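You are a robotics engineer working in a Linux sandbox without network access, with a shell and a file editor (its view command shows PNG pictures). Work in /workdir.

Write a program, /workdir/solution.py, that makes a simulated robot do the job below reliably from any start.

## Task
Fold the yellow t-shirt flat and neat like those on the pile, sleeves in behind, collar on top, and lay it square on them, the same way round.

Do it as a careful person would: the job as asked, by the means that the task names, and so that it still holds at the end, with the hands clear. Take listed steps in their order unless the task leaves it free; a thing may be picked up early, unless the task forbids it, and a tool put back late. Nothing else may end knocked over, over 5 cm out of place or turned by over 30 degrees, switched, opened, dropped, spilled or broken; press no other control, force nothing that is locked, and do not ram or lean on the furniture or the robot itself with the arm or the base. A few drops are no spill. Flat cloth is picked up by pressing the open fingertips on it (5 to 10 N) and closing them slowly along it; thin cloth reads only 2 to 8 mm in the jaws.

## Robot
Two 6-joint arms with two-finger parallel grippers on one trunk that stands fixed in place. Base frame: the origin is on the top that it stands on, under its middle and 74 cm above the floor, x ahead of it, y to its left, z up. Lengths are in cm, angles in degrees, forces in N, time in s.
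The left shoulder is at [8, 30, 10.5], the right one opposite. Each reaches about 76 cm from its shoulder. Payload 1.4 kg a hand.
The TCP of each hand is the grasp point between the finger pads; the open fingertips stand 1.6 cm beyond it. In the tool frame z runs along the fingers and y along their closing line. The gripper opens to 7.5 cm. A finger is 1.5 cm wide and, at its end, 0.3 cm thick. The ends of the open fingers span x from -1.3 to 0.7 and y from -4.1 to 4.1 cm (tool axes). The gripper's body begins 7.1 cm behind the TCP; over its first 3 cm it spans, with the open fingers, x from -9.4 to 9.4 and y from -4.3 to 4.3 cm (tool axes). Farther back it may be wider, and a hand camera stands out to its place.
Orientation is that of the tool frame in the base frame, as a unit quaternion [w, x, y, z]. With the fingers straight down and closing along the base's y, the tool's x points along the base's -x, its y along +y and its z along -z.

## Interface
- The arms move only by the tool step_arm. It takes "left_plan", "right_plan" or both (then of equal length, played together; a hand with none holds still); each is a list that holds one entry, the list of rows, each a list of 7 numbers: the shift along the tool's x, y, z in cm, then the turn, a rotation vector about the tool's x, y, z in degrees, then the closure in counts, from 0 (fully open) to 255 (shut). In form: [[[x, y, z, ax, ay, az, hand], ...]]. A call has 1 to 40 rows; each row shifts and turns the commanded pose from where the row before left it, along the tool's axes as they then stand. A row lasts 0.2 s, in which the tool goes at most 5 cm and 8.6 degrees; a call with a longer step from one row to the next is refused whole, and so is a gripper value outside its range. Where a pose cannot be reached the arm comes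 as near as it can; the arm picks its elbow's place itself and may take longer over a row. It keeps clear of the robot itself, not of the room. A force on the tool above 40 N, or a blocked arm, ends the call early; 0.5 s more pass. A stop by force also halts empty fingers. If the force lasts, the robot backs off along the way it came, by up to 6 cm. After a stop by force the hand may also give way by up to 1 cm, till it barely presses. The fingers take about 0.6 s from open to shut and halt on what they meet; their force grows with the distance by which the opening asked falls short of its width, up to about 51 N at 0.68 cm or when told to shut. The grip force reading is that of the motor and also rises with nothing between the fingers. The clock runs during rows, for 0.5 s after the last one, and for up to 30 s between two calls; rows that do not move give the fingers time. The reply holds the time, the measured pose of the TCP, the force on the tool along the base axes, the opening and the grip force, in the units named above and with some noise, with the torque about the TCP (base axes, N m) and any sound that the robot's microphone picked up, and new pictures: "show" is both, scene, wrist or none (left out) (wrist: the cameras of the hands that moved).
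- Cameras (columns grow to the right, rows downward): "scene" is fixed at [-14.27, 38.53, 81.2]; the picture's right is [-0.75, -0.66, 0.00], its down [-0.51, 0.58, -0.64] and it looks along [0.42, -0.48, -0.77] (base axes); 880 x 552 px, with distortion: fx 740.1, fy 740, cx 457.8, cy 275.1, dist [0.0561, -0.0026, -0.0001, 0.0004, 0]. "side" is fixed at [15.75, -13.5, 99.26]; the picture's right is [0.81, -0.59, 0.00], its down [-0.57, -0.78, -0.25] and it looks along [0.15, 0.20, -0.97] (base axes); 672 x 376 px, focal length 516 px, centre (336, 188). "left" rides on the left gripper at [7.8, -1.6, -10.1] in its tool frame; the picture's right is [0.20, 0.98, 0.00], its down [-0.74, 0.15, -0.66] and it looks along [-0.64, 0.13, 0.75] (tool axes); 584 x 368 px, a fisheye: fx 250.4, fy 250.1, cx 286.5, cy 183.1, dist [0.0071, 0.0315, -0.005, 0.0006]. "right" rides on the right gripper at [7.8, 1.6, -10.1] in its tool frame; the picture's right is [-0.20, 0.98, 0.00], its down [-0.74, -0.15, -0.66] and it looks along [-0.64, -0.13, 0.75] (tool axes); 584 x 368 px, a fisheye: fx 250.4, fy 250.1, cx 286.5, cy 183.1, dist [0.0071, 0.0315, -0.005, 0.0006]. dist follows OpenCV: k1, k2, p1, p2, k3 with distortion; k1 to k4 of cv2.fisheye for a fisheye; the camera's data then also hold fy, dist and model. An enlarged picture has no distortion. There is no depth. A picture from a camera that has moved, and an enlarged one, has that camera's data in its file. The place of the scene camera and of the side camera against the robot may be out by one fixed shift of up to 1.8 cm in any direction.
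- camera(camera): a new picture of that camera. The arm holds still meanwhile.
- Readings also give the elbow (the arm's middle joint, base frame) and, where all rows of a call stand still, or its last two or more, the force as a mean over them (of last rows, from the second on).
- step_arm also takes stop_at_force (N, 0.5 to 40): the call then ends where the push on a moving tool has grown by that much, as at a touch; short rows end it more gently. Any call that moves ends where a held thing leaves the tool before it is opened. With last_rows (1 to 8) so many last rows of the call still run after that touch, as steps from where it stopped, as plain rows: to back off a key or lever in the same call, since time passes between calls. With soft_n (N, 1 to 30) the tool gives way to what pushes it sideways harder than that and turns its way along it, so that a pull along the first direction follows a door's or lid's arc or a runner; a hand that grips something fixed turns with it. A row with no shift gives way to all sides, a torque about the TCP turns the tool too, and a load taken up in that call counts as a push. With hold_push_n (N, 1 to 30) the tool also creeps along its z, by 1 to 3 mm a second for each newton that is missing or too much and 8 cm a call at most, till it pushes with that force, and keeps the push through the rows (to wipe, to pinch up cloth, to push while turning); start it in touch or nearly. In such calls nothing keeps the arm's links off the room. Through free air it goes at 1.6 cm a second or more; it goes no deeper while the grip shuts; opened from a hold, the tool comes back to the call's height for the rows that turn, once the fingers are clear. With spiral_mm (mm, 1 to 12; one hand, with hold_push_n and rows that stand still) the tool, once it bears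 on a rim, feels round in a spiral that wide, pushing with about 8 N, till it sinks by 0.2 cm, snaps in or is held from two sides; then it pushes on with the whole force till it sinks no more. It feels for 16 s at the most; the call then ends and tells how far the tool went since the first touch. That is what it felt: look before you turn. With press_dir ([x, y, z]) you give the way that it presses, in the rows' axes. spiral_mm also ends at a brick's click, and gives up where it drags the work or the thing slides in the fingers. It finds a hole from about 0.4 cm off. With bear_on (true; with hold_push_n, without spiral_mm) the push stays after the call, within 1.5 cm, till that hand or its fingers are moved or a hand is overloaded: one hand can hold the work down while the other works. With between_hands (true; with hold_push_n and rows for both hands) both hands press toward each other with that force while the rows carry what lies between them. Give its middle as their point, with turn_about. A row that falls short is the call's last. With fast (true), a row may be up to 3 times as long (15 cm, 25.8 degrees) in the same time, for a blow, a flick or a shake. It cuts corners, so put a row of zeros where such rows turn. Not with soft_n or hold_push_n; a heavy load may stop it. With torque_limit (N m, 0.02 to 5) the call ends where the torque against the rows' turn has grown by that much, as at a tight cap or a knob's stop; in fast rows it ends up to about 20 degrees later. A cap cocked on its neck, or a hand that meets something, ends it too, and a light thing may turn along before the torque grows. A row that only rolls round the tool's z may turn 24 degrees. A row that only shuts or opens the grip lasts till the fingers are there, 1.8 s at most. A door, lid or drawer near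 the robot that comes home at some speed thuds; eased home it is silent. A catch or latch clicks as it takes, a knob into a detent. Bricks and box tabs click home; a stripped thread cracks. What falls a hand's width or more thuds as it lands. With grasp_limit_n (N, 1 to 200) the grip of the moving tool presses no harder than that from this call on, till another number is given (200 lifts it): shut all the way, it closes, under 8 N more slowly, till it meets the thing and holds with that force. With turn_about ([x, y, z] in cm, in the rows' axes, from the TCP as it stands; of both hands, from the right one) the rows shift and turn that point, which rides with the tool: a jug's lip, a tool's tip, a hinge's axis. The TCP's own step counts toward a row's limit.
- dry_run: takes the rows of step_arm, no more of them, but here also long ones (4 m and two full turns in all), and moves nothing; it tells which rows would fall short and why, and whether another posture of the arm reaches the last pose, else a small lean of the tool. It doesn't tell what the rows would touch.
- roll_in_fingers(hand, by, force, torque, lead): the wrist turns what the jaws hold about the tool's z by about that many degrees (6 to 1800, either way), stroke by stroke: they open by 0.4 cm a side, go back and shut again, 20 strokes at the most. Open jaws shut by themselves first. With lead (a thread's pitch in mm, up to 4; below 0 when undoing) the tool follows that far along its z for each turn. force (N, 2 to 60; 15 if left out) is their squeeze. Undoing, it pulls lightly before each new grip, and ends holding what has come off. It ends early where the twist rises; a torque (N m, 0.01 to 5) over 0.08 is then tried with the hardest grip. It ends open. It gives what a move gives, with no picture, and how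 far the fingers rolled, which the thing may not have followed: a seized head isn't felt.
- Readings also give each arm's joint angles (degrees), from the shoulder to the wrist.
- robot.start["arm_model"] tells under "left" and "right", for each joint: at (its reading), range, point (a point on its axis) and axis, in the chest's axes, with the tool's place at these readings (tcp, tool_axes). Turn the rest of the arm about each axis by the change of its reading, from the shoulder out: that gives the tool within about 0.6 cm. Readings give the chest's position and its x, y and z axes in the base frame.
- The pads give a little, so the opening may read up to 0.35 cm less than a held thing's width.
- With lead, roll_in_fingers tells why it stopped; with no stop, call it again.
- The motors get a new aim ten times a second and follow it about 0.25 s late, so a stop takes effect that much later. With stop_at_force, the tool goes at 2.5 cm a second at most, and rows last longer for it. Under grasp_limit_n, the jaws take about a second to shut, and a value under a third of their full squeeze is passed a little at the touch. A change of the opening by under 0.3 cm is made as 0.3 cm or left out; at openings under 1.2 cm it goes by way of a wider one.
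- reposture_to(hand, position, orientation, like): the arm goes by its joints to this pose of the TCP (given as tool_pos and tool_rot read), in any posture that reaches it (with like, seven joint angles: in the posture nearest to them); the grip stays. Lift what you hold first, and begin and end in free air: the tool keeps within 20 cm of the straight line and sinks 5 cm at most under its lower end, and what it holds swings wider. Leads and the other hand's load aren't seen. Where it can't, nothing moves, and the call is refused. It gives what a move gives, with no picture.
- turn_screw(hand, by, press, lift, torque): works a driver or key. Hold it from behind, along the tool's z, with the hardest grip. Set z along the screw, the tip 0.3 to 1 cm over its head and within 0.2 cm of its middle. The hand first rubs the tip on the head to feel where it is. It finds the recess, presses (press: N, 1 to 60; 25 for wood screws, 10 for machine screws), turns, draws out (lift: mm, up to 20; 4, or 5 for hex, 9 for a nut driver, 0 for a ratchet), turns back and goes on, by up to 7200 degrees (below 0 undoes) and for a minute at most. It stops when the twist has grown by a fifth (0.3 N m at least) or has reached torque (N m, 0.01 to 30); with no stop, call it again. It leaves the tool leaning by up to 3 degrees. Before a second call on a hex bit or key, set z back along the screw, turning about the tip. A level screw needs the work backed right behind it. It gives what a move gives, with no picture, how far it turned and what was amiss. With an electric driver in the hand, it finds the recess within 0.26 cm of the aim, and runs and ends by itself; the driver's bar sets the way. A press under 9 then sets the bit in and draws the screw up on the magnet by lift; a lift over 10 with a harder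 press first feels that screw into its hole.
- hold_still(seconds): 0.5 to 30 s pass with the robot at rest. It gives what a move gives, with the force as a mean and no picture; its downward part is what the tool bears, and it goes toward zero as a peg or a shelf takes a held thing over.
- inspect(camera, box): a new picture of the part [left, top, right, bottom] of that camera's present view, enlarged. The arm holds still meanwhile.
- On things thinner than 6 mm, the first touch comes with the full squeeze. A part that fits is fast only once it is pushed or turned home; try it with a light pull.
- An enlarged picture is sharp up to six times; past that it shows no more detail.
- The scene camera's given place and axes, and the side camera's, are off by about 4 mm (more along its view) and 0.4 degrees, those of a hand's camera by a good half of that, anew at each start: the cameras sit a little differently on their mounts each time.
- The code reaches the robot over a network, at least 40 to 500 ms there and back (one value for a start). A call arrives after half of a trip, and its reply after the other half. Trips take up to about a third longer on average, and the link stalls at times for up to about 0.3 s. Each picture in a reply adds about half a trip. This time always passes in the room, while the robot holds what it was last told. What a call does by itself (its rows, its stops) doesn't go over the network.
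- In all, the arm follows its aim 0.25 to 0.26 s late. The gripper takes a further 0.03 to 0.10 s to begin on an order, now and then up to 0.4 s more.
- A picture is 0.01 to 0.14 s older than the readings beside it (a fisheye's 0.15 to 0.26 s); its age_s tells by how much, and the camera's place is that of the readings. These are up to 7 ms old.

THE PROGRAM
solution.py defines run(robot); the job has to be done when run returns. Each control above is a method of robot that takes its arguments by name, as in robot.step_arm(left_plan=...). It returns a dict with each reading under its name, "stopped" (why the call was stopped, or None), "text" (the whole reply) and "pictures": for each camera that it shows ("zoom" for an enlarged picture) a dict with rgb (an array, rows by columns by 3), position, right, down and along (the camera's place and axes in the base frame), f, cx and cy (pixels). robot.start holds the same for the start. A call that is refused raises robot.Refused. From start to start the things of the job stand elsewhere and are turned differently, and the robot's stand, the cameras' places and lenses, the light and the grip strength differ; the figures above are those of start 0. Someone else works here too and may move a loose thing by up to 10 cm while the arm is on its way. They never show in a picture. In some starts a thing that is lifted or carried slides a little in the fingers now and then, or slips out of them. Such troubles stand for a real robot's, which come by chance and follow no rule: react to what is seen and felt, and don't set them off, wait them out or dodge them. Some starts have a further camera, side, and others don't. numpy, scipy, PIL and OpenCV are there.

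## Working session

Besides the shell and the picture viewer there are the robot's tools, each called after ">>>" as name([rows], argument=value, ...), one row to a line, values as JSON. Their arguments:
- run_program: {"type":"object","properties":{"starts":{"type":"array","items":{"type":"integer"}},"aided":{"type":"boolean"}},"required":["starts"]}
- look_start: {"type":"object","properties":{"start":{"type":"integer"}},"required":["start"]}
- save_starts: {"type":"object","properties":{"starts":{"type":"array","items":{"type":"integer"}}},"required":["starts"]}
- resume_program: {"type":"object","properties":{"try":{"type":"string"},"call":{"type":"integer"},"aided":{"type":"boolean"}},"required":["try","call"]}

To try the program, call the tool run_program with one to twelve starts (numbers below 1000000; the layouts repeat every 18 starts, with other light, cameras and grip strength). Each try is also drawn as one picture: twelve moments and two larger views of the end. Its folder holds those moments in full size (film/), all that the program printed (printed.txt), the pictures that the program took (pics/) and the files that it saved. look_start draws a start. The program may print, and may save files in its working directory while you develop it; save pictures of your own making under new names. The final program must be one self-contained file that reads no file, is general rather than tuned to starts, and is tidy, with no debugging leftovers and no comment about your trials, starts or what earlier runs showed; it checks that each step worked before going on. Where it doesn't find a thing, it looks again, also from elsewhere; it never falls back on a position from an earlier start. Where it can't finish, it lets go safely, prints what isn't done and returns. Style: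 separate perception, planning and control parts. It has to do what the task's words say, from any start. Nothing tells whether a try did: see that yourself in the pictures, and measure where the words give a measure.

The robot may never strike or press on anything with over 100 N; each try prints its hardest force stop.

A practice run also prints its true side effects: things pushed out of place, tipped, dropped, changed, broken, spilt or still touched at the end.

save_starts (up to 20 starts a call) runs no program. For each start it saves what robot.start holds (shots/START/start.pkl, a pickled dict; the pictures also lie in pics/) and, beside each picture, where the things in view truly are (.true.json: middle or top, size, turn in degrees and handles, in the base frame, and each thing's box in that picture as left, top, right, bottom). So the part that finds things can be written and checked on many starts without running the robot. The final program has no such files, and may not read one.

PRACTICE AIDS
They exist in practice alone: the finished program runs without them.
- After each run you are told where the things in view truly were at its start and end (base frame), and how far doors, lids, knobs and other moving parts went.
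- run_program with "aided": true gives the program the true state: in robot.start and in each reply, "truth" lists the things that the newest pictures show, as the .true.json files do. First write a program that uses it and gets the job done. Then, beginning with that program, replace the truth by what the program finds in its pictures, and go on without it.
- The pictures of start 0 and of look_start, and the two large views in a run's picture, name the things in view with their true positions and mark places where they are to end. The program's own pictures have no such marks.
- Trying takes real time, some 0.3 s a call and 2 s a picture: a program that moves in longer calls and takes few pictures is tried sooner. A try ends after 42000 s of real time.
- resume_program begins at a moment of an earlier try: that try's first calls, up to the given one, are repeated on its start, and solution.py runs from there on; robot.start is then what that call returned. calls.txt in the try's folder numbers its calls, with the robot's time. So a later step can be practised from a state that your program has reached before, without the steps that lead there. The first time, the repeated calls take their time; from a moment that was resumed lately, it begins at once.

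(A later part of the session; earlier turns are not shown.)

```bash
cd /workdir && sed -n 400,740p src/c_plan.py
```

```text
    """Pinches that gather the cloth into a ridge along the line from a point of the shoulder to one of the hem."""
    along = unit(ends[1] - ends[0])
    return [Grasp(end + inset * along, angle_of(along) + 90, 4.2) for end, inset in zip(ends, (2.2, -hem_inset))]


def side_grasps(outline, match, site, depth):
    """Choices of pinches at the top and the bottom of one side of a recognised shirt, best first."""
    places, inward = match.place(OPEN.points), -turned(OPEN.normals, match.angle)
    seam = OPEN.points[:, 0] < SHIRT_LENGTH - 0.1
    lying = (ndimage.uniform_filter1d(match.fit, 3, mode="wrap") > 0.55) & seam & (abs(OPEN.points[:, 1]) > NECK[1])
    points, inward, local = places[lying], inward[lying], OPEN.points[lying]
    doubt = np.zeros(len(points))
    tips, tip_inward, _ = usable_corners(outline, site)
    if len(tips):
        gap, nearest = OPEN.tree.query(match.local(tips))
        points, inward = np.r_[points, tips], np.r_[inward, tip_inward]
        local, doubt = np.r_[local, OPEN.points[nearest]], np.r_[doubt, np.where(gap < 5, gap, np.inf)]
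    doubt += np.where(on_grid(site.free, points + inward), 0.4 * np.maximum(24 - points[:, 0], 0), np.inf)
    choices = []
    for side in (1, -1) if len(points) else ():
        wanted = np.array([fold_line(side)[0], [SHIRT_LENGTH - 1.5, side * HEM[1]]])
        cost = length((local - wanted[:, None]) * [[[1.4, 0.7]], [[1.0, 1.0]]]) + doubt
        top, bottom = cost.argmin(1)
        if cost[0, top] < 23 and cost[1, bottom] < 14:
            choices.append((cost[0, top] + cost[1, bottom], [edge_grasp(points[i], inward[i], depth) for i in (top, bottom)]))
    return [grasps for _, grasps in sorted(choices, key=lambda choice: choice[0])]


def shoulder_grasps(outline, match, site, depth):
    """Pinches on the rim nearest to where the far shoulder and hem corner belong, whether or not they lie flat."""
    free = np.flatnonzero(on_grid(site.free, outline.rim - outline.normals) & outline.sure)
    wanted = match.place(np.array([(6.0, 16.0), HEM]) * [1, far_side(match)])
    picks = free[length(outline.rim[free] - wanted[:, None]).argmin(1)] if len(free) else []
    return [[edge_grasp(outline.rim[i], -outline.normals[i], depth) for i in picks]] if len(picks) else []


def sleeve_grasps(outline, match, site, depth):
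    """Choices of one pinch, the nearest to a sleeve's tip first. Hanging from there brings front and back into line again."""
    points, inward, _ = usable_corners(outline, site)
    return [[edge_grasp(points[i], inward[i], depth)] for i in np.argsort(length(abs(match.local(points)) - SLEEVE_TIP))]


def far_side(frame):
    """The sign of y, in a shirt's frame, on the side away from the robot."""
    return 1 if wrapped(frame.angle) < 0 else -1


def plan_fetch(postures, outline, pile):
    """A pinch on a shirt that lies on or beside the pile, or None."""
    depth, beside = depth_of(outline.mask), pile.outside(GRID)
    cost = np.where((depth > 1) & (abs(beside) > 2) & postures.site.table, 0.1 * length(GRID - postures.site.centre) - np.minimum(depth, 5), np.inf)
    while cost.min() < np.inf:
        cell = np.unravel_index(np.argmin(cost), cost.shape)
        point = at_height(GRID[cell], (PILE_HEIGHT + 0.5) * (beside[cell] < 0))
        options = [(hand, Aim(point, postures.facing(hand, point, pile.angle + quarter), gap=6.0)) for hand in HANDS for quarter in (0, 90, 180, 270)
                   if (pile.outside(point[:2] + np.outer([3, -3], heading(pile.angle + quarter + 90))) * np.sign(beside[cell])).min() > 1]
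        strains = [postures.strain(hand, [aim], exact=True) for hand, aim in options]
        if min(strains, default=np.inf) < np.inf:
            return dict([options[np.argmin(strains)]])
        cost[length(GRID - point[:2]) < 4] = np.inf
    return None


def plan_shove(postures, packet, goal):
    """A hand's aims before and after it slides the packet toward a goal by pressing on it; or None.

    The fingers press where the friction under the shirt has its line of action, so that the cloth keeps its shape."""
    depth, middle = -packet.outside(GRID), packet.middle()
    cells, inner = GRID[depth > 0], GRID[depth > min(8.0, depth.max() - 0.5)]
    turn = np.clip(wrapped(goal.angle - packet.angle), -MOST_TURN, MOST_TURN)
    moved = Frame(goal.middle(), turn)
    slip = unit(moved.place(cells - middle) - cells)
    pull, moment = slip.mean(0), (turned(cells - middle, 90) * slip).sum(1).mean()
    point = inner[np.argmin(length(inner - middle - turned(pull, -90) * moment / (pull @ pull + 0.1)))]
    start, end = at_height(point, 0.6), at_height(moved.place(point - middle), 0.6)
    options = [(hand, Aim(start, yaw, gap=FULL_GAP), Aim(end, yaw + 1.08 * turn, gap=FULL_GAP))
               for hand in HANDS for yaw in postures.chains[hand].bearing(start) + np.arange(-105, 106, 15)]
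    costs = [postures.strain(hand, aims, exact=True) + 0.3 * length(start[:2] - postures.chains[hand].foot)
             + 0.1 * abs(wrapped(aims[0].yaw - packet.angle, 180)) for hand, *aims in options]
    hand, *aims = options[np.argmin(costs)]
    return [{hand: aim} for aim in aims] if min(costs) < np.inf else None


def plan_slide(postures, frame, goal, lead):
    """Both hands' aims before and after they slide the shirt at full length from one frame to another; or None.

    They press so far from its middle line, on the side that goes ahead, since cloth can be pulled but not pushed."""
    middle = np.array([SHIRT_LENGTH / 2, 0])
    side = np.sign(frame.local(goal.place(middle))[1])
    for reach in (13.5, 11.5, 9.5):
        spots = {hand: middle + [-far_side(frame) * SIDE[hand] * reach, side * lead] for hand in HANDS}
        costs, aims = zip(*(postures.splayed({hand: Aim(at_height(where.place(spot), 0.6), wrapped(where.angle + 90, 180), gap=FULL_GAP)
                                              for hand, spot in spots.items()}) for where in (frame, goal)))
        if max(costs) < 15:
            return aims
    return None


@dataclass
class Flip:
    """How both hands take an edge of the shirt and lay it over.

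    ends are the hands' last places in the shirt's frame, way is their direction on the table,
    and still marks the part of the rim that stays lying."""
    aims: dict
    ends: dict
    way: np.ndarray
    height: float
    slant: float
    still: np.ndarray

    def drag(self):
        """How far the inner fingers draw the shirt along as they close."""
        return -0.42 * np.mean([aim.gap for aim in self.aims.values()]) * self.way

    def course(self, postures, frame):
        """The cost and the stops of the hands' arcs over a shirt that lies in this frame.

        In the last two they open and brush on over the edge, so that it lies down flat."""
        runs = {hand: frame.place(self.ends[hand]) - aim.pos[:2] for hand, aim in self.aims.items()}
        costs, stops = zip(*(postures.splayed({
            hand: Aim(at_height(aim.pos[:2] + share * runs[hand] + beyond * self.way, self.height + rise * min(length(runs[hand]), 21.0)),
                      aim.yaw, tuple(aim.lean - leant * self.slant * self.way), 2.5 * (beyond > 0))
            for hand, aim in self.aims.items()}, range(-24, 25, 12))
            for share, beyond, rise, leant in ((0.25, 0, 0.29, 0), (0.57, 0, 0.36, 0.2), (0.83, 0, 0.23, 0.6), (1, 0, 0, 1), (1, 1, 0.01, 0.8), (1, 6, 0, 0))))
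        return sum(costs), stops


def near_fold(match, site):
    """How far from its middle line a face-down shirt's near side should be folded."""
    return PACKET_WIDTH / 2 - far_side(match) * site.fold_shift()


def near_side_faults(outline, match, site):
    """How much too far out the near fold lies at the collar and at the hem, and its worst fault as a multiple of what is allowed."""
    ends, bulge = folded_edge(outline, match, -far_side(match))
    top, bottom = errors = ends - near_fold(match, site)
    log("NOTE near", *ends.round(1), bulge.round(1))  # dev
    return errors, max(abs(top) / 1.5, abs(bottom) / 2.0, abs(top - bottom) / 2.5, bulge / 1.3)


def far_side_flaw(match):
    """How much of the rim that should lie open is out of place, as a multiple of what is allowed."""
    return (1 - match.fit[far_side(match) * OPEN.points[:, 1] > -6].mean()) / 0.25


def place_for_side_flip(match, site):
    """Where the shirt has to lie for the fingers to find room on the table at its far sleeve; None if they do as it is."""
    side, limit = far_side(match), min(site.front - 1.3, site.reach - 6.5, 48.7)
    tip = np.array(SLEEVE_TIP) * [1, side]
    if match.place(tip)[0] < limit:
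        return None
    angle = -side * 86.0
    return Frame(np.array([limit - 1.2 - turned(tip, angle)[0], site.middle(40) - 2 * side - turned(OPEN.middle, angle)[1]]), angle)


def side_flip_grasps(outline, match):
    """Pinches across the tip of the far sleeve and the far side seam, at the hem."""
    side = far_side(match)
    inward, local = -side * heading(match.angle + 90), match.local(outline.rim) * [1, side]
    unfit = 50 * (outline.normals @ inward > -0.5)
    corner = local[np.argmax(local @ [0.6, 0.8])]
    tip, seam = (outline.rim[np.argmin(length(local - wanted) + unfit)] for wanted in ((SLEEVE_TIP[0], 30.0), corner - (2.0, 0.0)))
    return [Grasp(tip + 1.3 * inward, angle_of(inward), 4.6), edge_grasp(seam, inward, 3.0)]


def plan_side_flip(postures, outline, match):
    """The flip of the far side about a line that runs parallel to the near fold, or None."""
    side, aims = far_side(match), postures.share(side_flip_grasps(outline, match))
    if aims is None:
        return None
    ends, near = {}, folded_edge(outline, match, -side)[0]
    for hand, aim in aims.items():
        x, y = match.local(aim.pos) * [1, side]
        fold = PACKET_WIDTH - np.interp(x, (0, SHIRT_LENGTH), near) + 0.5 * (near[0] - near_fold(match, postures.site))
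        ends[hand] = x, side * (2 * fold - y + aim.gap / 2)
    slant = np.clip(3 * (match.place(list(ends.values()))[:, 0].min() - 10), 0, 25)
    return Flip(aims, ends, -side * heading(match.angle + 90), 1.6, slant, side * match.local(outline.rim)[:, 1] < 6)


def plan_hem_flip(postures, outline, strip):
    """The flip of a strip's hem onto its shoulders, or None where the two arms have no room for it.

    The hem is laid a little to the side to which the shoulders will sag as the packet is turned over."""
    side, way, depth = far_side(strip), -heading(strip.angle), 3.2
    across = {hand: -SIDE[hand] * (strip.width / 2 - 2.6) for hand in HANDS}
    grasps = {hand: edge_grasp(strip.place([strip.length + strip.skew * y / strip.width, y]), way, depth) for hand, y in across.items()}
    cost, aims = postures.splayed({hand: Aim(at_height(grasp.point, 0.0), wrapped(strip.angle + side * 90), gap=grasp.gap)
                                   for hand, grasp in grasps.items()})
    ends = {hand: (2 * PACKET_LENGTH - strip.length + depth + 1.8, y + 1.5 * postures.site.fold_shift()) for hand, y in across.items()}
    flip = Flip(aims, ends, way, 2.5, 0.0, strip.local(outline.rim)[:, 0] < 26)
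    return flip if cost < 25 and flip.course(postures, Frame(strip.origin + flip.drag(), strip.angle))[0] < 135 else None


def place_for_hem_flip(postures, outline, strip):
    """Where the strip has to lie for that flip, or None."""
    sign = -far_side(strip)
    for dx, dy, turn in sorted(itertools.product((0, -2, 2), (0, -2, 2, 4, 6, 8), (0, -6, 8)), key=lambda d: length(np.array(d) * [1, 1, 0.3])):
        goal = strip.moved([29 + dx, sign * (dy - 4)], sign * (112 + turn))
        if not postures.site.taken[goal.outside(GRID) < -1].any() and plan_hem_flip(postures, outline, goal):
            return goal
    return None


@dataclass
class Turnover:
    """How a hand takes the face-down packet beside the pile by its outer side and turns it over onto the pile like a page.

    way is the direction of that turn (the sign of y in the pile's frame) and roll tells which finger goes under the packet.
    The fingers point ahead by slant and toward its folded end by skew, and it lies by offset farther that way than the pile."""
    postures: Postures
    pile: Slab
    hand: str
    way: int
    roll: int
    slant: float
    skew: float
    offset: float

    def _aim(self, slab, x, y, z, slant, gap=0.0, tilt=0.0):
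        """An aim at x along and y across from a slab's middle, with the fingers slanting ahead and tilted along it."""
        along, ahead = at_height(heading(slab.angle + np.array([0, 90 * self.way])), 0.0)
        (upright, forward), (square, aside) = heading(slant), heading(self.skew + tilt)
        fingers = aside * along + square * (forward * ahead - upright * UP)
        closing = self.roll * (upright * ahead + forward * UP)
        return aim_at(self.postures.chains[self.hand], at_height(slab.middle(), z) + x * along + y * ahead,
                      np.stack([np.cross(closing, fingers), closing, fingers], -1), gap)

    def _eased(self, stops, aheads=(0,), tilts=(0,), tight=False):
        """The mean cost and the aims of stops about the pile's middle, each moved ahead, steepened or tilted as the arm needs."""
        changes, costs, aims = grid_of([0], aheads, [0], np.arange(-20, 61, 5), [0], tilts), [], []
        for stop in stops:
            options = [self._aim(self.pile, *option) for option in np.pad(stop, (0, 6 - len(stop))) + changes]
            cost = self.postures.strains(self.hand, options, stop[2] < 8, tight) + abs(changes) @ [0, 12.0 if tight else 3.0, 0, 0.15, 0, 1.0]
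            costs.append(cost.min())
            aims.append(options[np.argmin(cost)])
        return np.mean(costs), aims

    def _passes_foot(self):
        """Whether the arm's foot leaves the packet no room to stand beside the pile."""
        site = self.postures.site
        return not site.has_room(replace(site.pile, origin=site.pile.place([0, self.way * -14.3]), width=7.0))

    def _rise(self, x, y, end):
        """The cost and the aims with which the hand stands the packet up, draws it along the pile's side and leans it over the edge.

        Its lower edge trails, so the hand goes over the mark and comes back."""
        pile, first, slide, on = self.postures.site.pile, (x, y + 3, 6.0, 22), end - x, np.sign(end - x)
        if not self._passes_foot():
            over = np.clip(0.3 * slide, -2, 2)
            return self._eased([first, (x, -17.0, 9.2, 10), (end + over, -16.5, 9.4, 10, 0, np.clip(slide, -10, 10)),
                                (end + over / 2, -13.0, 11.2, -5), (end + over / 2, -8.5, 11.6, -20), (end, -3.5, 10.4, -35)], range(5), (0, -10, 10))
        passage = LEANING_PASSAGE if on < 0 and plate_gap(pile.place(pile.rim())).min() < 5 else UPRIGHT_PASSAGE
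        stops = [(end + on * max(over, -abs(slide)), *stop, 0, on * tilt) for over, *stop, tilt in passage]
        return self._eased([first, *stops], np.arange(0, 4.5, 0.75), (0, 10 * on), tight=True)

    def berth(self, packet):
        """Where the packet has to lie."""
        gap = min(1.8 + 0.1 * abs(self.offset) + 0.15 * abs(wrapped(self.pile.angle - self.postures.site.pile.angle)), 2.8)
        apart = (self.pile.width + packet.width) / 2 + gap
        return packet.moved(self.pile.place([self.pile.length / 2 + self.offset, -self.way * apart]), self.pile.angle)

    def scoop(self, packet, deeper=0.0):
        """The aims with a fingertip on the table beside the packet, with that finger under it, and with the hand shut."""
        def aim(depth, z, gap):
            ahead, up = gap / 2 * heading(self.slant)
            x = (1.5 + 0.25 * (depth - SCOOP_DEPTH)) * np.tan(np.radians(self.skew)) + packet.length / 2 - 11.7
            return self._aim(packet, x, depth + ahead - packet.width / 2, z + up, self.slant, gap)

        return [aim(-2.5, 0.0, FULL_GAP), aim(SCOOP_DEPTH + deeper, 0.0, FULL_GAP), aim(SCOOP_DEPTH + deeper, 2.0, 0.0)]

    def arc(self, packet, aside=0.0, up=0.0):
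        """The cost and the aims with which the hand stands the packet up beside the pile, lays it over, and leaves.

        The packet is to land by aside (along the pile's y) from where it would otherwise; the fingers stay higher by up."""
        x, y = self.pile.local(self.scoop(packet)[-1].pos) * [1, self.way] - [self.pile.length / 2, 0]
        end = np.array([x + self.pile.length / 2 - self.pile.local(packet.middle())[0],
                        packet.width / 2 - SCOOP_DEPTH + self.way * aside + (0.3 if self._passes_foot() else -0.6)])
        off = np.array([-np.tan(np.radians(self.skew)), 1.0])
        lay = [(*end - [0, 3], 7.8 + up, -50), (*end, 6.1 + up, -60)]
        leave = [(*end + 1.5 * off, 6.7 + up, -60, 3.0), (*end + 9 * off, 6.9 + up, -60, 3.0), (*end + 9 * off, 13.0, -30, 3.0)]
        costs, aims = zip(self._rise(x, y, end[0]), self._eased(lay + leave, tilts=(0, -10, 10)))
        return max(costs), aims[0], aims[1][:len(lay)], aims[1][len(lay):]

    def cost(self, packet):
        berth = self.berth(packet)
        strain = self.postures.strain(self.hand, self.scoop(berth), exact=True) if self.postures.site.has_room(berth) else np.inf
        return 0.4 * strain + 45 - self.slant + 0.3 * abs(self.skew) + 4 * abs(self.offset)


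def plan_turnover(postures, along, turn):
    """The best turnover of a packet of the pile's size, or None. It aims as if the pile lay shifted along itself and turned by so much."""
    pile = postures.site.pile
    pile = pile.moved(pile.middle() + along * heading(pile.angle), pile.angle + turn)
    plans = [Turnover(postures, pile, nearer_hand(pile.middle()), -postures.site.open_side(), *choice)
             for choice in itertools.product((1, -1), (45, 40, 35, 30), range(-40, 41, 10), np.arange(-24, 25, 1.5))]
    costs = np.array([plan.cost(pile) for plan in plans])
    best = np.argsort(costs)[:40]
    costs = costs[best] + [3 * plans[i].arc(plans[i].berth(pile))[0] for i in best]
    return plans[best[np.argmin(costs)]] if costs.min() < np.inf else None


def plan_strokes(postures, laid, creases, earlier):
    """Aims with which the fingertips brush across the shirt on the pile, toward the side by which it was held and its corner there.

    Each round is lower than the earlier ones, and so more likely to drag the shirt: there are no more than the creases call for."""
    pile, way = postures.site.pile, -postures.site.open_side()
    hand, held, z = nearer_hand(pile.middle()), way * pile.local(GRID)[..., 1] > -1, max(7.1 - 0.33 * earlier, 6.1)
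    smooth = area_of(creases & held) < 1.5 + 1.75 * earlier and abs(laid.skew) < 2
    if earlier > 4 or earlier and smooth or area_of(creases & ~held) > 1.5 * MOST_CREASES:
        return []
    yaw = postures.facing(hand, pile.middle(), pile.angle + 90 * way)
    return [postures.near({hand: Aim(at_height(pile.place([x, way * y]), height), yaw, gap=4.5)})
            for start, end in ((5.5, 5.5), (12.5, 12.5), (16.0, 21.0))
            for x, y, height in ((start, 0, 12.5), (start, 0, z + 0.4), (end, 12, z), (end, 12, 12.5))]


def laid_flaw(plan, outline, creases, laid, pile):
    """The worst fault of the shirt on the pile, as a multiple of what is allowed."""
    collar, middle = pile.local(laid.place([[0, laid.collar], [laid.length / 2, 0]]))[:, 1]
    faults = [*pile.edge_errors(outline.rim), laid.length - pile.length, laid.width - pile.width, uncovered(plan, outline), laid.skew,
              laid.collar, collar - middle, laid.overhang, 1 - laid.fill, wrapped(laid.angle - pile.angle), area_of(creases)]
    return (np.abs(faults) / (10 * [2.5] + [1.5, 0.11, 9.0, MOST_CREASES])).max() if print_area(outline, laid) > 8 else np.inf


def plan_carry(postures, packet, goal):
    """The placing nearest to the goal to which a hand can slide the packet straight, and its aims for that (None if there is none)."""
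    turn = wrapped(goal.angle - packet.angle)
    for shift in sorted(grid_of(*2 * [np.arange(-30, 31, 3)]), key=length):
        way = [packet.moved(packet.middle() + share * (goal.middle() + shift - packet.middle()),
                            packet.angle + share * np.clip(turn, -MOST_TURN, MOST_TURN)) for share in np.linspace(1, 0.2, 7)]
        stages = length(shift) >= min(abs(turn) // 30 * 3, 9) and all(map(postures.site.has_room, way)) and plan_shove(postures, packet, way[0])
        if stages:
            return way[0], stages
    return goal, plan_shove(postures, packet, goal)
```

```bash
cd /workdir && sed -n 1,330p src/d_control.py
```

```text
# ======================================================================================
# Control
# ======================================================================================

ROW_SECONDS = 0.2
BOTH_LAYERS = 0.265  # The least opening of a hand that has pinched up front and back of the shirt.
ALL_LAYERS = 0.86  # The opening of a hand that holds the packet; the deeper its bite, the more it reads.


class Interrupted(Exception):
    """A motion ended early or a grip failed; the step has to be planned anew."""


class FellShort(Interrupted):
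    """An arm could not follow its rows all the way."""


class Unfinished(Exception):
    """The job cannot be finished."""


class Arms:
    """Turns legs into rows for step_arm and keeps track of what was commanded."""

    def __init__(self, robot):
        self.robot, self.reading = robot, robot.start
        chest = np.array(robot.start["chest position"])
        self.chains = {hand: Chain(hand, robot.start["arm_model"][hand], chest) for hand in HANDS}
        self.sent, self.aim, self.astray, self.reach = {}, {}, set(), np.inf
        for hand in HANDS:
            self._adopt(hand)

    def rot(self, hand):
        return matrix_of(self.reading[hand + "_tool_rot"])

    def tip(self, hand):
        return self.reading[hand + "_tool_pos"] + self.rot(hand) @ TIP_IN_TOOL

    def width(self, hand):
        return self.reading[hand + "_width"]

    def holds(self, hand):
        return self.aim[hand].gap == 0 and 0.08 < self.width(hand) < 3.5

    def balls(self):
        return np.concatenate([np.c_[chain.balls(self.tip(hand), self.rot(hand)), chain.radii]
                               for hand, chain in self.chains.items()])

    def _adopt(self, hand):
        """Takes the measured pose as the commanded one, much as the robot does after a stop."""
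        self.sent[hand] = np.array(self.reading[hand + "_tool_pos"]), self.rot(hand)
        self.aim[hand] = aim_at(self.chains[hand], self.tip(hand), self.rot(hand), self.width(hand) if self.width(hand) > 2.5 else 0.0)

    def realign(self, hand):
        """In free air: makes the robot's command for a hand that was stopped the same again as the one kept here."""
        pos, rot = self.sent[hand]
        try:
            self.reading = self.robot.reposture_to(hand=hand, position=pos.tolist(), like=list(self.reading[hand + "_joint angles"]),
                                                   orientation=np.roll(Rotation.from_matrix(rot).as_quat(), 1).tolist())
            self.astray.discard(hand)
            log("NOTE realigned", hand, self.tip(hand) - self.aim[hand].pos)  # dev
        except self.robot.Refused:
            self._adopt(hand)

    def _between(self, hand, leg, shares):
        return between(self.chains[hand], self.aim[hand].vector(), leg.aims.get(hand, self.aim[hand]).vector(), shares, leg.swing)

    def _row(self, hand, aim, rot):
        pos, before = self.sent[hand]
        spin = Rotation.from_matrix(before.T @ rot).as_rotvec(degrees=True)
        spin *= min(1.0, 25.0 / max(length(spin), 1e-9))
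        rot = before @ Rotation.from_rotvec(spin, degrees=True).as_matrix()
        self.sent[hand] = aim[:3] - rot @ TIP_IN_TOOL, rot
        shift = before.T @ (self.sent[hand][0] - pos)
        return [round(float(v), 4) for v in (*shift, *spin)] + [int(np.clip(round(255 * (1 - aim[6] / FULL_GAP)), 0, 255))]

    def _rows(self, leg, hands):
        probe = np.linspace(0, 1, 17)
        rows_needed = np.full(len(probe) - 1, leg.seconds / ROW_SECONDS / (len(probe) - 1))
        for hand in hands:
            aims = self._between(hand, leg, probe)
            rots = Rotation.from_matrix(orient(self.chains[hand], aims)[0])
            spin = np.degrees((rots[:-1].inv() * rots[1:]).magnitude()) / 20
            travel = length(np.diff(aims[:, :3], axis=0)) / (leg.speed * ROW_SECONDS)
            rows_needed = np.maximum(rows_needed, np.maximum(spin, travel))
        total = np.r_[0, np.cumsum(rows_needed)]
        shares = np.interp(np.linspace(0, total[-1], int(np.ceil(total[-1] - 1e-6)) + 1)[1:], total, probe)
        rows = {}
        for hand in hands:
            chain, aims = self.chains[hand], self._between(hand, leg, shares)
            rots = orient(chain, aims)[0]
            foremost = np.nan_to_num(chain.balls(aims[:, :3], rots)[..., 0] + chain.radii).max(1)
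            if foremost.max() > self.reach + 0.5: log("NOTE held back", foremost.max() - self.reach - 0.5)  # dev
            aims[:, 0] -= np.maximum(foremost - self.reach - 0.5, 0)
            rows[hand] = [self._row(hand, aim, rot) for aim, rot in zip(aims, rots)]
            self.aim[hand] = leg.aims.get(hand, self.aim[hand])
        return rows

    def move(self, *legs):
        hands = [hand for hand in HANDS if any(hand in leg.aims for leg in legs)]
        parts = [self._rows(leg, hands) for leg in legs]
        rows = {hand: [row for part in parts for row in part[hand]] for hand in hands}
        for first in range(0, len(rows[hands[0]]), 40):
            plans = {hand + "_plan": [rows[hand][first:first + 40]] for hand in hands}
            steps = np.array(list(plans.values()))
            fast = bool(length(steps[..., :3]).max() > 4.95 or length(steps[..., 3:6]).max() > 8.5)
            t0, s0 = time.time(), self.reading["time"]  # dev
            try:
                self.reading = self.robot.step_arm(fast=fast, **plans)
            except self.robot.Refused as refusal:
                self.reading = {**self.reading, "stopped": f"refused: {refusal}"}
            log(f"t={self.reading['time']} rows {steps.shape[2]} sim {self.reading['time']-s0:.1f} real {time.time()-t0:.0f}", self.reading["stopped"] or "", *[l for l in self.reading["text"].split("\n") if not l.startswith(("left_", "right_", "chest", "time")) and "joints allow" not in l])  # dev
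            for h in hands: log("   ", h, "aim", self.aim[h].vector(), "err", self.tip(h) - self.aim[h].pos, "w", self.width(h), "F", self.reading[h + "_wrist_force"])  # dev
            log_truth(self.reading)  # dev
            stop = self.reading["stopped"]
            if stop or "out of reach" in self.reading["text"]:
                self.astray.update(hands)
                for hand in hands:
                    self._adopt(hand)
                raise Interrupted(stop) if stop and "near the robot's body" not in stop else FellShort("a pose was out of reach")


class Eyes:
    """Takes pictures. Plan views come from the fixed cameras, the steepest first."""

    def __init__(self, robot, arms):
        self.robot, self.arms = robot, arms
        views = {name: View(picture) for name, picture in robot.start["pictures"].items() if name not in HANDS}
        self.shifts = {name: camera_shift(views[name]) for name in sorted(views, key=lambda name: views[name].axes[2, 2])}
        self.fixed = [View(robot.start["pictures"][name], shift) for name, shift in self.shifts.items()]
        self.on_hands = {hand: self.view(hand).moved(arms.tip(hand), arms.rot(hand).T, 0.0) for hand in HANDS}

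    def view(self, camera):
        reply = self.robot.camera(camera=camera)
        log_truth(reply); log_picture(camera, reply)  # dev
        view = View(reply["pictures"][camera], self.shifts.get(camera, 0.0))
        if camera in HANDS:
            view.block(self.arms.tip(camera) + (SHUT_FINGERS - TIP_IN_TOOL) @ self.arms.rot(camera).T)
        return view

    def plan(self, z):
        return PlanView([self.view(camera) for camera in self.shifts], self.arms.balls(), z)


class Moves:
    """The motions that the job is made of."""

    def __init__(self, arms, eyes, postures):
        self.arms, self.eyes, self.postures = arms, eyes, postures
        self.resting, self.released, self.thin_grips = postures.resting(eyes.fixed), [], 0
        log("NOTE resting", [aim.pos for aim in self.resting.values()])  # dev

    def _way_clear(self, hand):
        """A small step away from the arm's foot, for a hand that was stopped near it, or else from the other hand if that is close."""
        out = self.arms.aim[hand].pos[:2] - self.arms.chains[hand].foot
        if hand in self.arms.astray and length(out) < 17:
            return unit(out)
        line = SIDE[hand] * (self.arms.aim["left"].pos - self.arms.aim["right"].pos)[:2]
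        return 0.6 * unit(line) * (length(line) < 22)

    def _releasing(self, hands, drift=(0.0, 0.0)):
        """Legs that open the hands and raise them, drifting off the cloth."""
        def shifted(times, up):
            return {hand: aim.to(aim.pos + times * at_height(drift + self._way_clear(hand), 0.6) + up * UP, gap=max(aim.gap, 3.5))
                    for hand, aim in self.arms.aim.items() if hand in hands}

        return [Leg(shifted(1, 0), seconds=0.4), Leg(shifted(2, 1)), Leg(self.postures.near(shifted(2, 6)), 30)]

    def travel(self, aims, before=(), after=()):
        """Takes the empty hands through free air to the aims, with other legs before and after; tries again where they fall short."""
        for _ in range(3):
            starts = dict(self.arms.aim)
            for leg in before:
                starts.update(leg.aims)
            try:
                return self.arms.move(*before, *self.postures.route(starts, aims), *after)
            except FellShort:
                before = self._releasing(aims)
        raise Interrupted("a hand does not get where it should")

    def rest(self, hands=HANDS, before=()):
        """Takes the hands aside, out of the cameras' way."""
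        aims = {hand: self.resting[hand] for hand in hands}
        if before or any(length(self.arms.aim[hand].vector() - aims[hand].vector()) > 0 for hand in hands):
            self.travel(aims, before)
        for hand in hands:
            if hand in self.arms.astray or length(self.arms.tip(hand) - aims[hand].pos) > 2.2:
                self.arms.realign(hand)

    def look_from(self, aims):
        (hand,) = aims
        self.travel(aims, after=[Leg(aims, seconds=0.4)])
        return self.eyes.view(hand)

    def look_down(self, lookout):
        """A picture from high up. The hand always gets there from the same side, since the joints have some play."""
        ((hand, aim),) = lookout.items()
        before = between(self.arms.chains[hand], self.resting[hand].vector(), aim.vector(), np.array([0.85]), True)
        self.travel({hand: Aim.of(before[0])}, after=[Leg(lookout), Leg(lookout, seconds=0.4)])
        return self.eyes.view(hand)

    def _check_grip(self, hands):
        if not all(self.arms.holds(hand) for hand in hands):
            raise Interrupted("a hand holds no cloth")

    def _track(self, frame, outline, part, shift):
        """The shirt's frame as it lies now, judged by a part of its rim that should have moved by about this shift."""
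        plan = self.eyes.plan(outline.z)
        if on_grid(grown(plan.seen, -1.5), outline.rim[part] + shift).sum() * RIM_STEP < 25:
            log("NOTE blind")  # dev
            return Frame(frame.origin + shift, frame.angle)
        now = find_shirt(plan, self.postures.site.table)
        found = now and follow(frame, outline, part, now, shift)
        keep(plan, now, text="track " + (f"{found.origin - frame.origin} {found.angle - frame.angle:.1f} for {shift}" if found else "lost"))  # dev
        if not found:
            raise Interrupted("the shirt has been moved")
        return found

    def _approach(self, aims, clear):
        """Brings the open hands just above the aims."""
        high = {hand: aim.raised(clear) for hand, aim in aims.items()}
        self.travel(self.postures.splayed(high)[1] if len(high) == 2 else high,
                    after=[Leg({hand: aim.raised(2.5) for hand, aim in aims.items()}, 25)])

    def _pinch(self, aims, clear=7.0):
        """Presses the open fingertips on the cloth, closes them along it and lifts it a little."""
        self._approach(aims, clear)
        down = {hand: self.postures.pressing(hand, aim) for hand, aim in aims.items()}
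        shut = {hand: aim.to(gap=0.0) for hand, aim in down.items()}
        try:
            self.arms.move(Leg(down, seconds=0.8), Leg(down), Leg(shut), Leg(shut),
                           Leg({hand: aim.raised(3.0, gap=0.0) for hand, aim in aims.items()}, seconds=0.4))
        except Interrupted as stop:
            for hand in aims:
                if hand in str(stop) and "force" in str(stop):
                    self.postures.ease[hand] = min(self.postures.ease[hand] + 0.4, 0.8)
            raise
        self._check_grip(aims)

    def _let_go(self, hands, drift=(0.0, 0.0)):
        self.released = [self.arms.aim[hand].pos[:2] for hand in hands]
        self.rest(hands, self._releasing(hands, drift))

    def drag_out(self, aims):
        """Lets the shirt hang from one hand and lays it down at full length."""
        self._pinch(aims, 12.0)
        (hand,) = aims
        side, chain, site = SIDE[hand], self.arms.chains[hand], self.postures.site

        def at(y, z):
            place = np.array([site.centre[0] - 3, y, z])
            return {hand: Aim(place, chain.bearing(place))}

        start, end = np.clip([-side * 19, side * 23], site.lane[0] + 2, site.lane[1] - 2)
        self.arms.move(Leg(at(0.5 * aims[hand].pos[1], 35)), Leg(at(start, 57)), Leg(at(start, 50)), Leg(at(start, 57)),
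                       Leg(at(end - side * 8, 18), 35), Leg(at(end, 3), 35))
        self._check_grip(aims)
        self._let_go(aims)

    def _stretch(self, aims, taut):
        """Takes the shirt in both hands, lifts it and, unless it lay taut between them, moves them apart until it pulls.

        Returns a function that gives the aims of the hands, so far apart, at any x and z."""
        self._pinch(aims)
        if taut and min(map(self.arms.width, HANDS)) < BOTH_LAYERS:
            self.thin_grips += 1
            raise Interrupted("a hand holds only one layer")
        line = aims["left"].pos - aims["right"].pos
        turn = wrapped(90 - angle_of(line))
        yaws = {hand: aim.yaw + turn for hand, aim in aims.items()}
        swing = at_height(turned(line[:2], 0.2 * turn) - line[:2], 0.0) / 2
        lifted = {hand: aim.to(aim.pos + 12 * UP + SIDE[hand] * (swing - unit(line)), gap=0.0) for hand, aim in aims.items()}
        span, spare = length(line) - 2, -3.0 if taut else 3.0
        legs = [Leg(self.postures.near(lifted)), Leg(self.postures.abreast(span, spare, yaws, 33, 41))]
        while True:
            span += 5
            self.arms.move(*legs, Leg(self.postures.abreast(span, spare, yaws, 33, 41)))
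            self._check_grip(HANDS)
            reached, legs = self.arms.tip("left")[1] - self.arms.tip("right")[1], []
            if span - reached > 3 or span > 54:
                return partial(self.postures.abreast, reached - 0.3 * (span - reached), spare, yaws)
            if taut:
                return partial(self.postures.abreast, span, spare, yaws)

    def spread(self, aims, taut=False):
        """Shakes the shirt out between both hands and draws it over the table's edge toward the robot."""
        hands_at, site = self._stretch(aims, taut), self.postures.site
        out = min(site.front + 7.5, site.reach - 2.5)
        path = 2 * [(33, 33, 45), (33, 42, 45)] + [(out, 38, 35), (out, 31, 25), (out - 22, 15, 30), (19, 4, 25), (15, 1.5, 15)]
        self.arms.move(*(Leg(hands_at(x, z), speed) for x, z, speed in path))
        self._check_grip(HANDS)
        self._let_go(HANDS, (-0.8, 0.0))

    def flip(self, flip, outline, frame):
        """Takes an edge of the shirt in both hands and lays it over."""
        self._pinch(flip.aims)
        *arc, opened, beyond = flip.course(self.postures, self._track(frame, outline, flip.still, flip.drag()))[1]
        self.arms.move(*(Leg(stop, 13) for stop in arc))
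        self._check_grip(HANDS)
        self.rest(before=[Leg(opened, 10, 0.4), Leg(beyond, 10), Leg(self.postures.near({hand: aim.raised(7.0) for hand, aim in beyond.items()}), 30)])

    def shove(self, starts, ends):
        """Slides the shirt along by pressing the open fingertips of one or both hands on it."""
        self._approach({hand: aim.raised(3.5) for hand, aim in starts.items()}, 7.0)
        turn = max(abs(end.yaw - starts[hand].yaw) for hand, end in ends.items())
        self.arms.move(Leg(starts, seconds=1.0))
        goals = {hand: self.arms.tip(hand) + end.pos - starts[hand].pos for hand, end in ends.items()}
        self.arms.move(Leg(ends, 12, max(turn / 50, 0.6)))
        ends = {hand: end.to(end.pos + at_height(np.clip(goals[hand] - self.arms.tip(hand), -3, 3), 0.0)) for hand, end in ends.items()}
        self.arms.move(Leg(ends, 6, 0.4), *(Leg({hand: end.to(goals[hand] + up * UP) for hand, end in ends.items()}, 20) for up in (1.0, 7.0)))

    def _feel_for_table(self, hand, aim):
        """Lowers the hand by little steps, and returns how far above this aim it meets the table."""
        for up in np.arange(1.4, -2.0, -0.6):
            self.arms.move(Leg({hand: aim.raised(up)}, 2.5))
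            if self.arms.tip(hand)[2] - self.arms.aim[hand].pos[2] > 1.3:
                break
        return self.arms.tip(hand)[2] - aim.pos[2]

    def _scoop(self, turnover, packet):
        """Slides a finger under the packet's outer side and takes it by all its layers. Returns how far above its aim it met the table."""
        hand, start = turnover.hand, turnover.scoop(packet)[0]
        self.travel({hand: start.raised(8.0)}, after=[Leg({hand: start.raised(3.0)}, 12)])
        log("NOTE packet", [*packet.origin, packet.angle, packet.length, packet.width, turnover.way]); peek(self, hand, "before")  # dev
        table = self._feel_for_table(hand, start)
        log("NOTE z0", table + 0.2)  # dev
        for deeper in (0.0, 2.0):
            _, inside, shut = turnover.scoop(packet, deeper)
            under = {hand: inside.raised(table + 0.2)}
```

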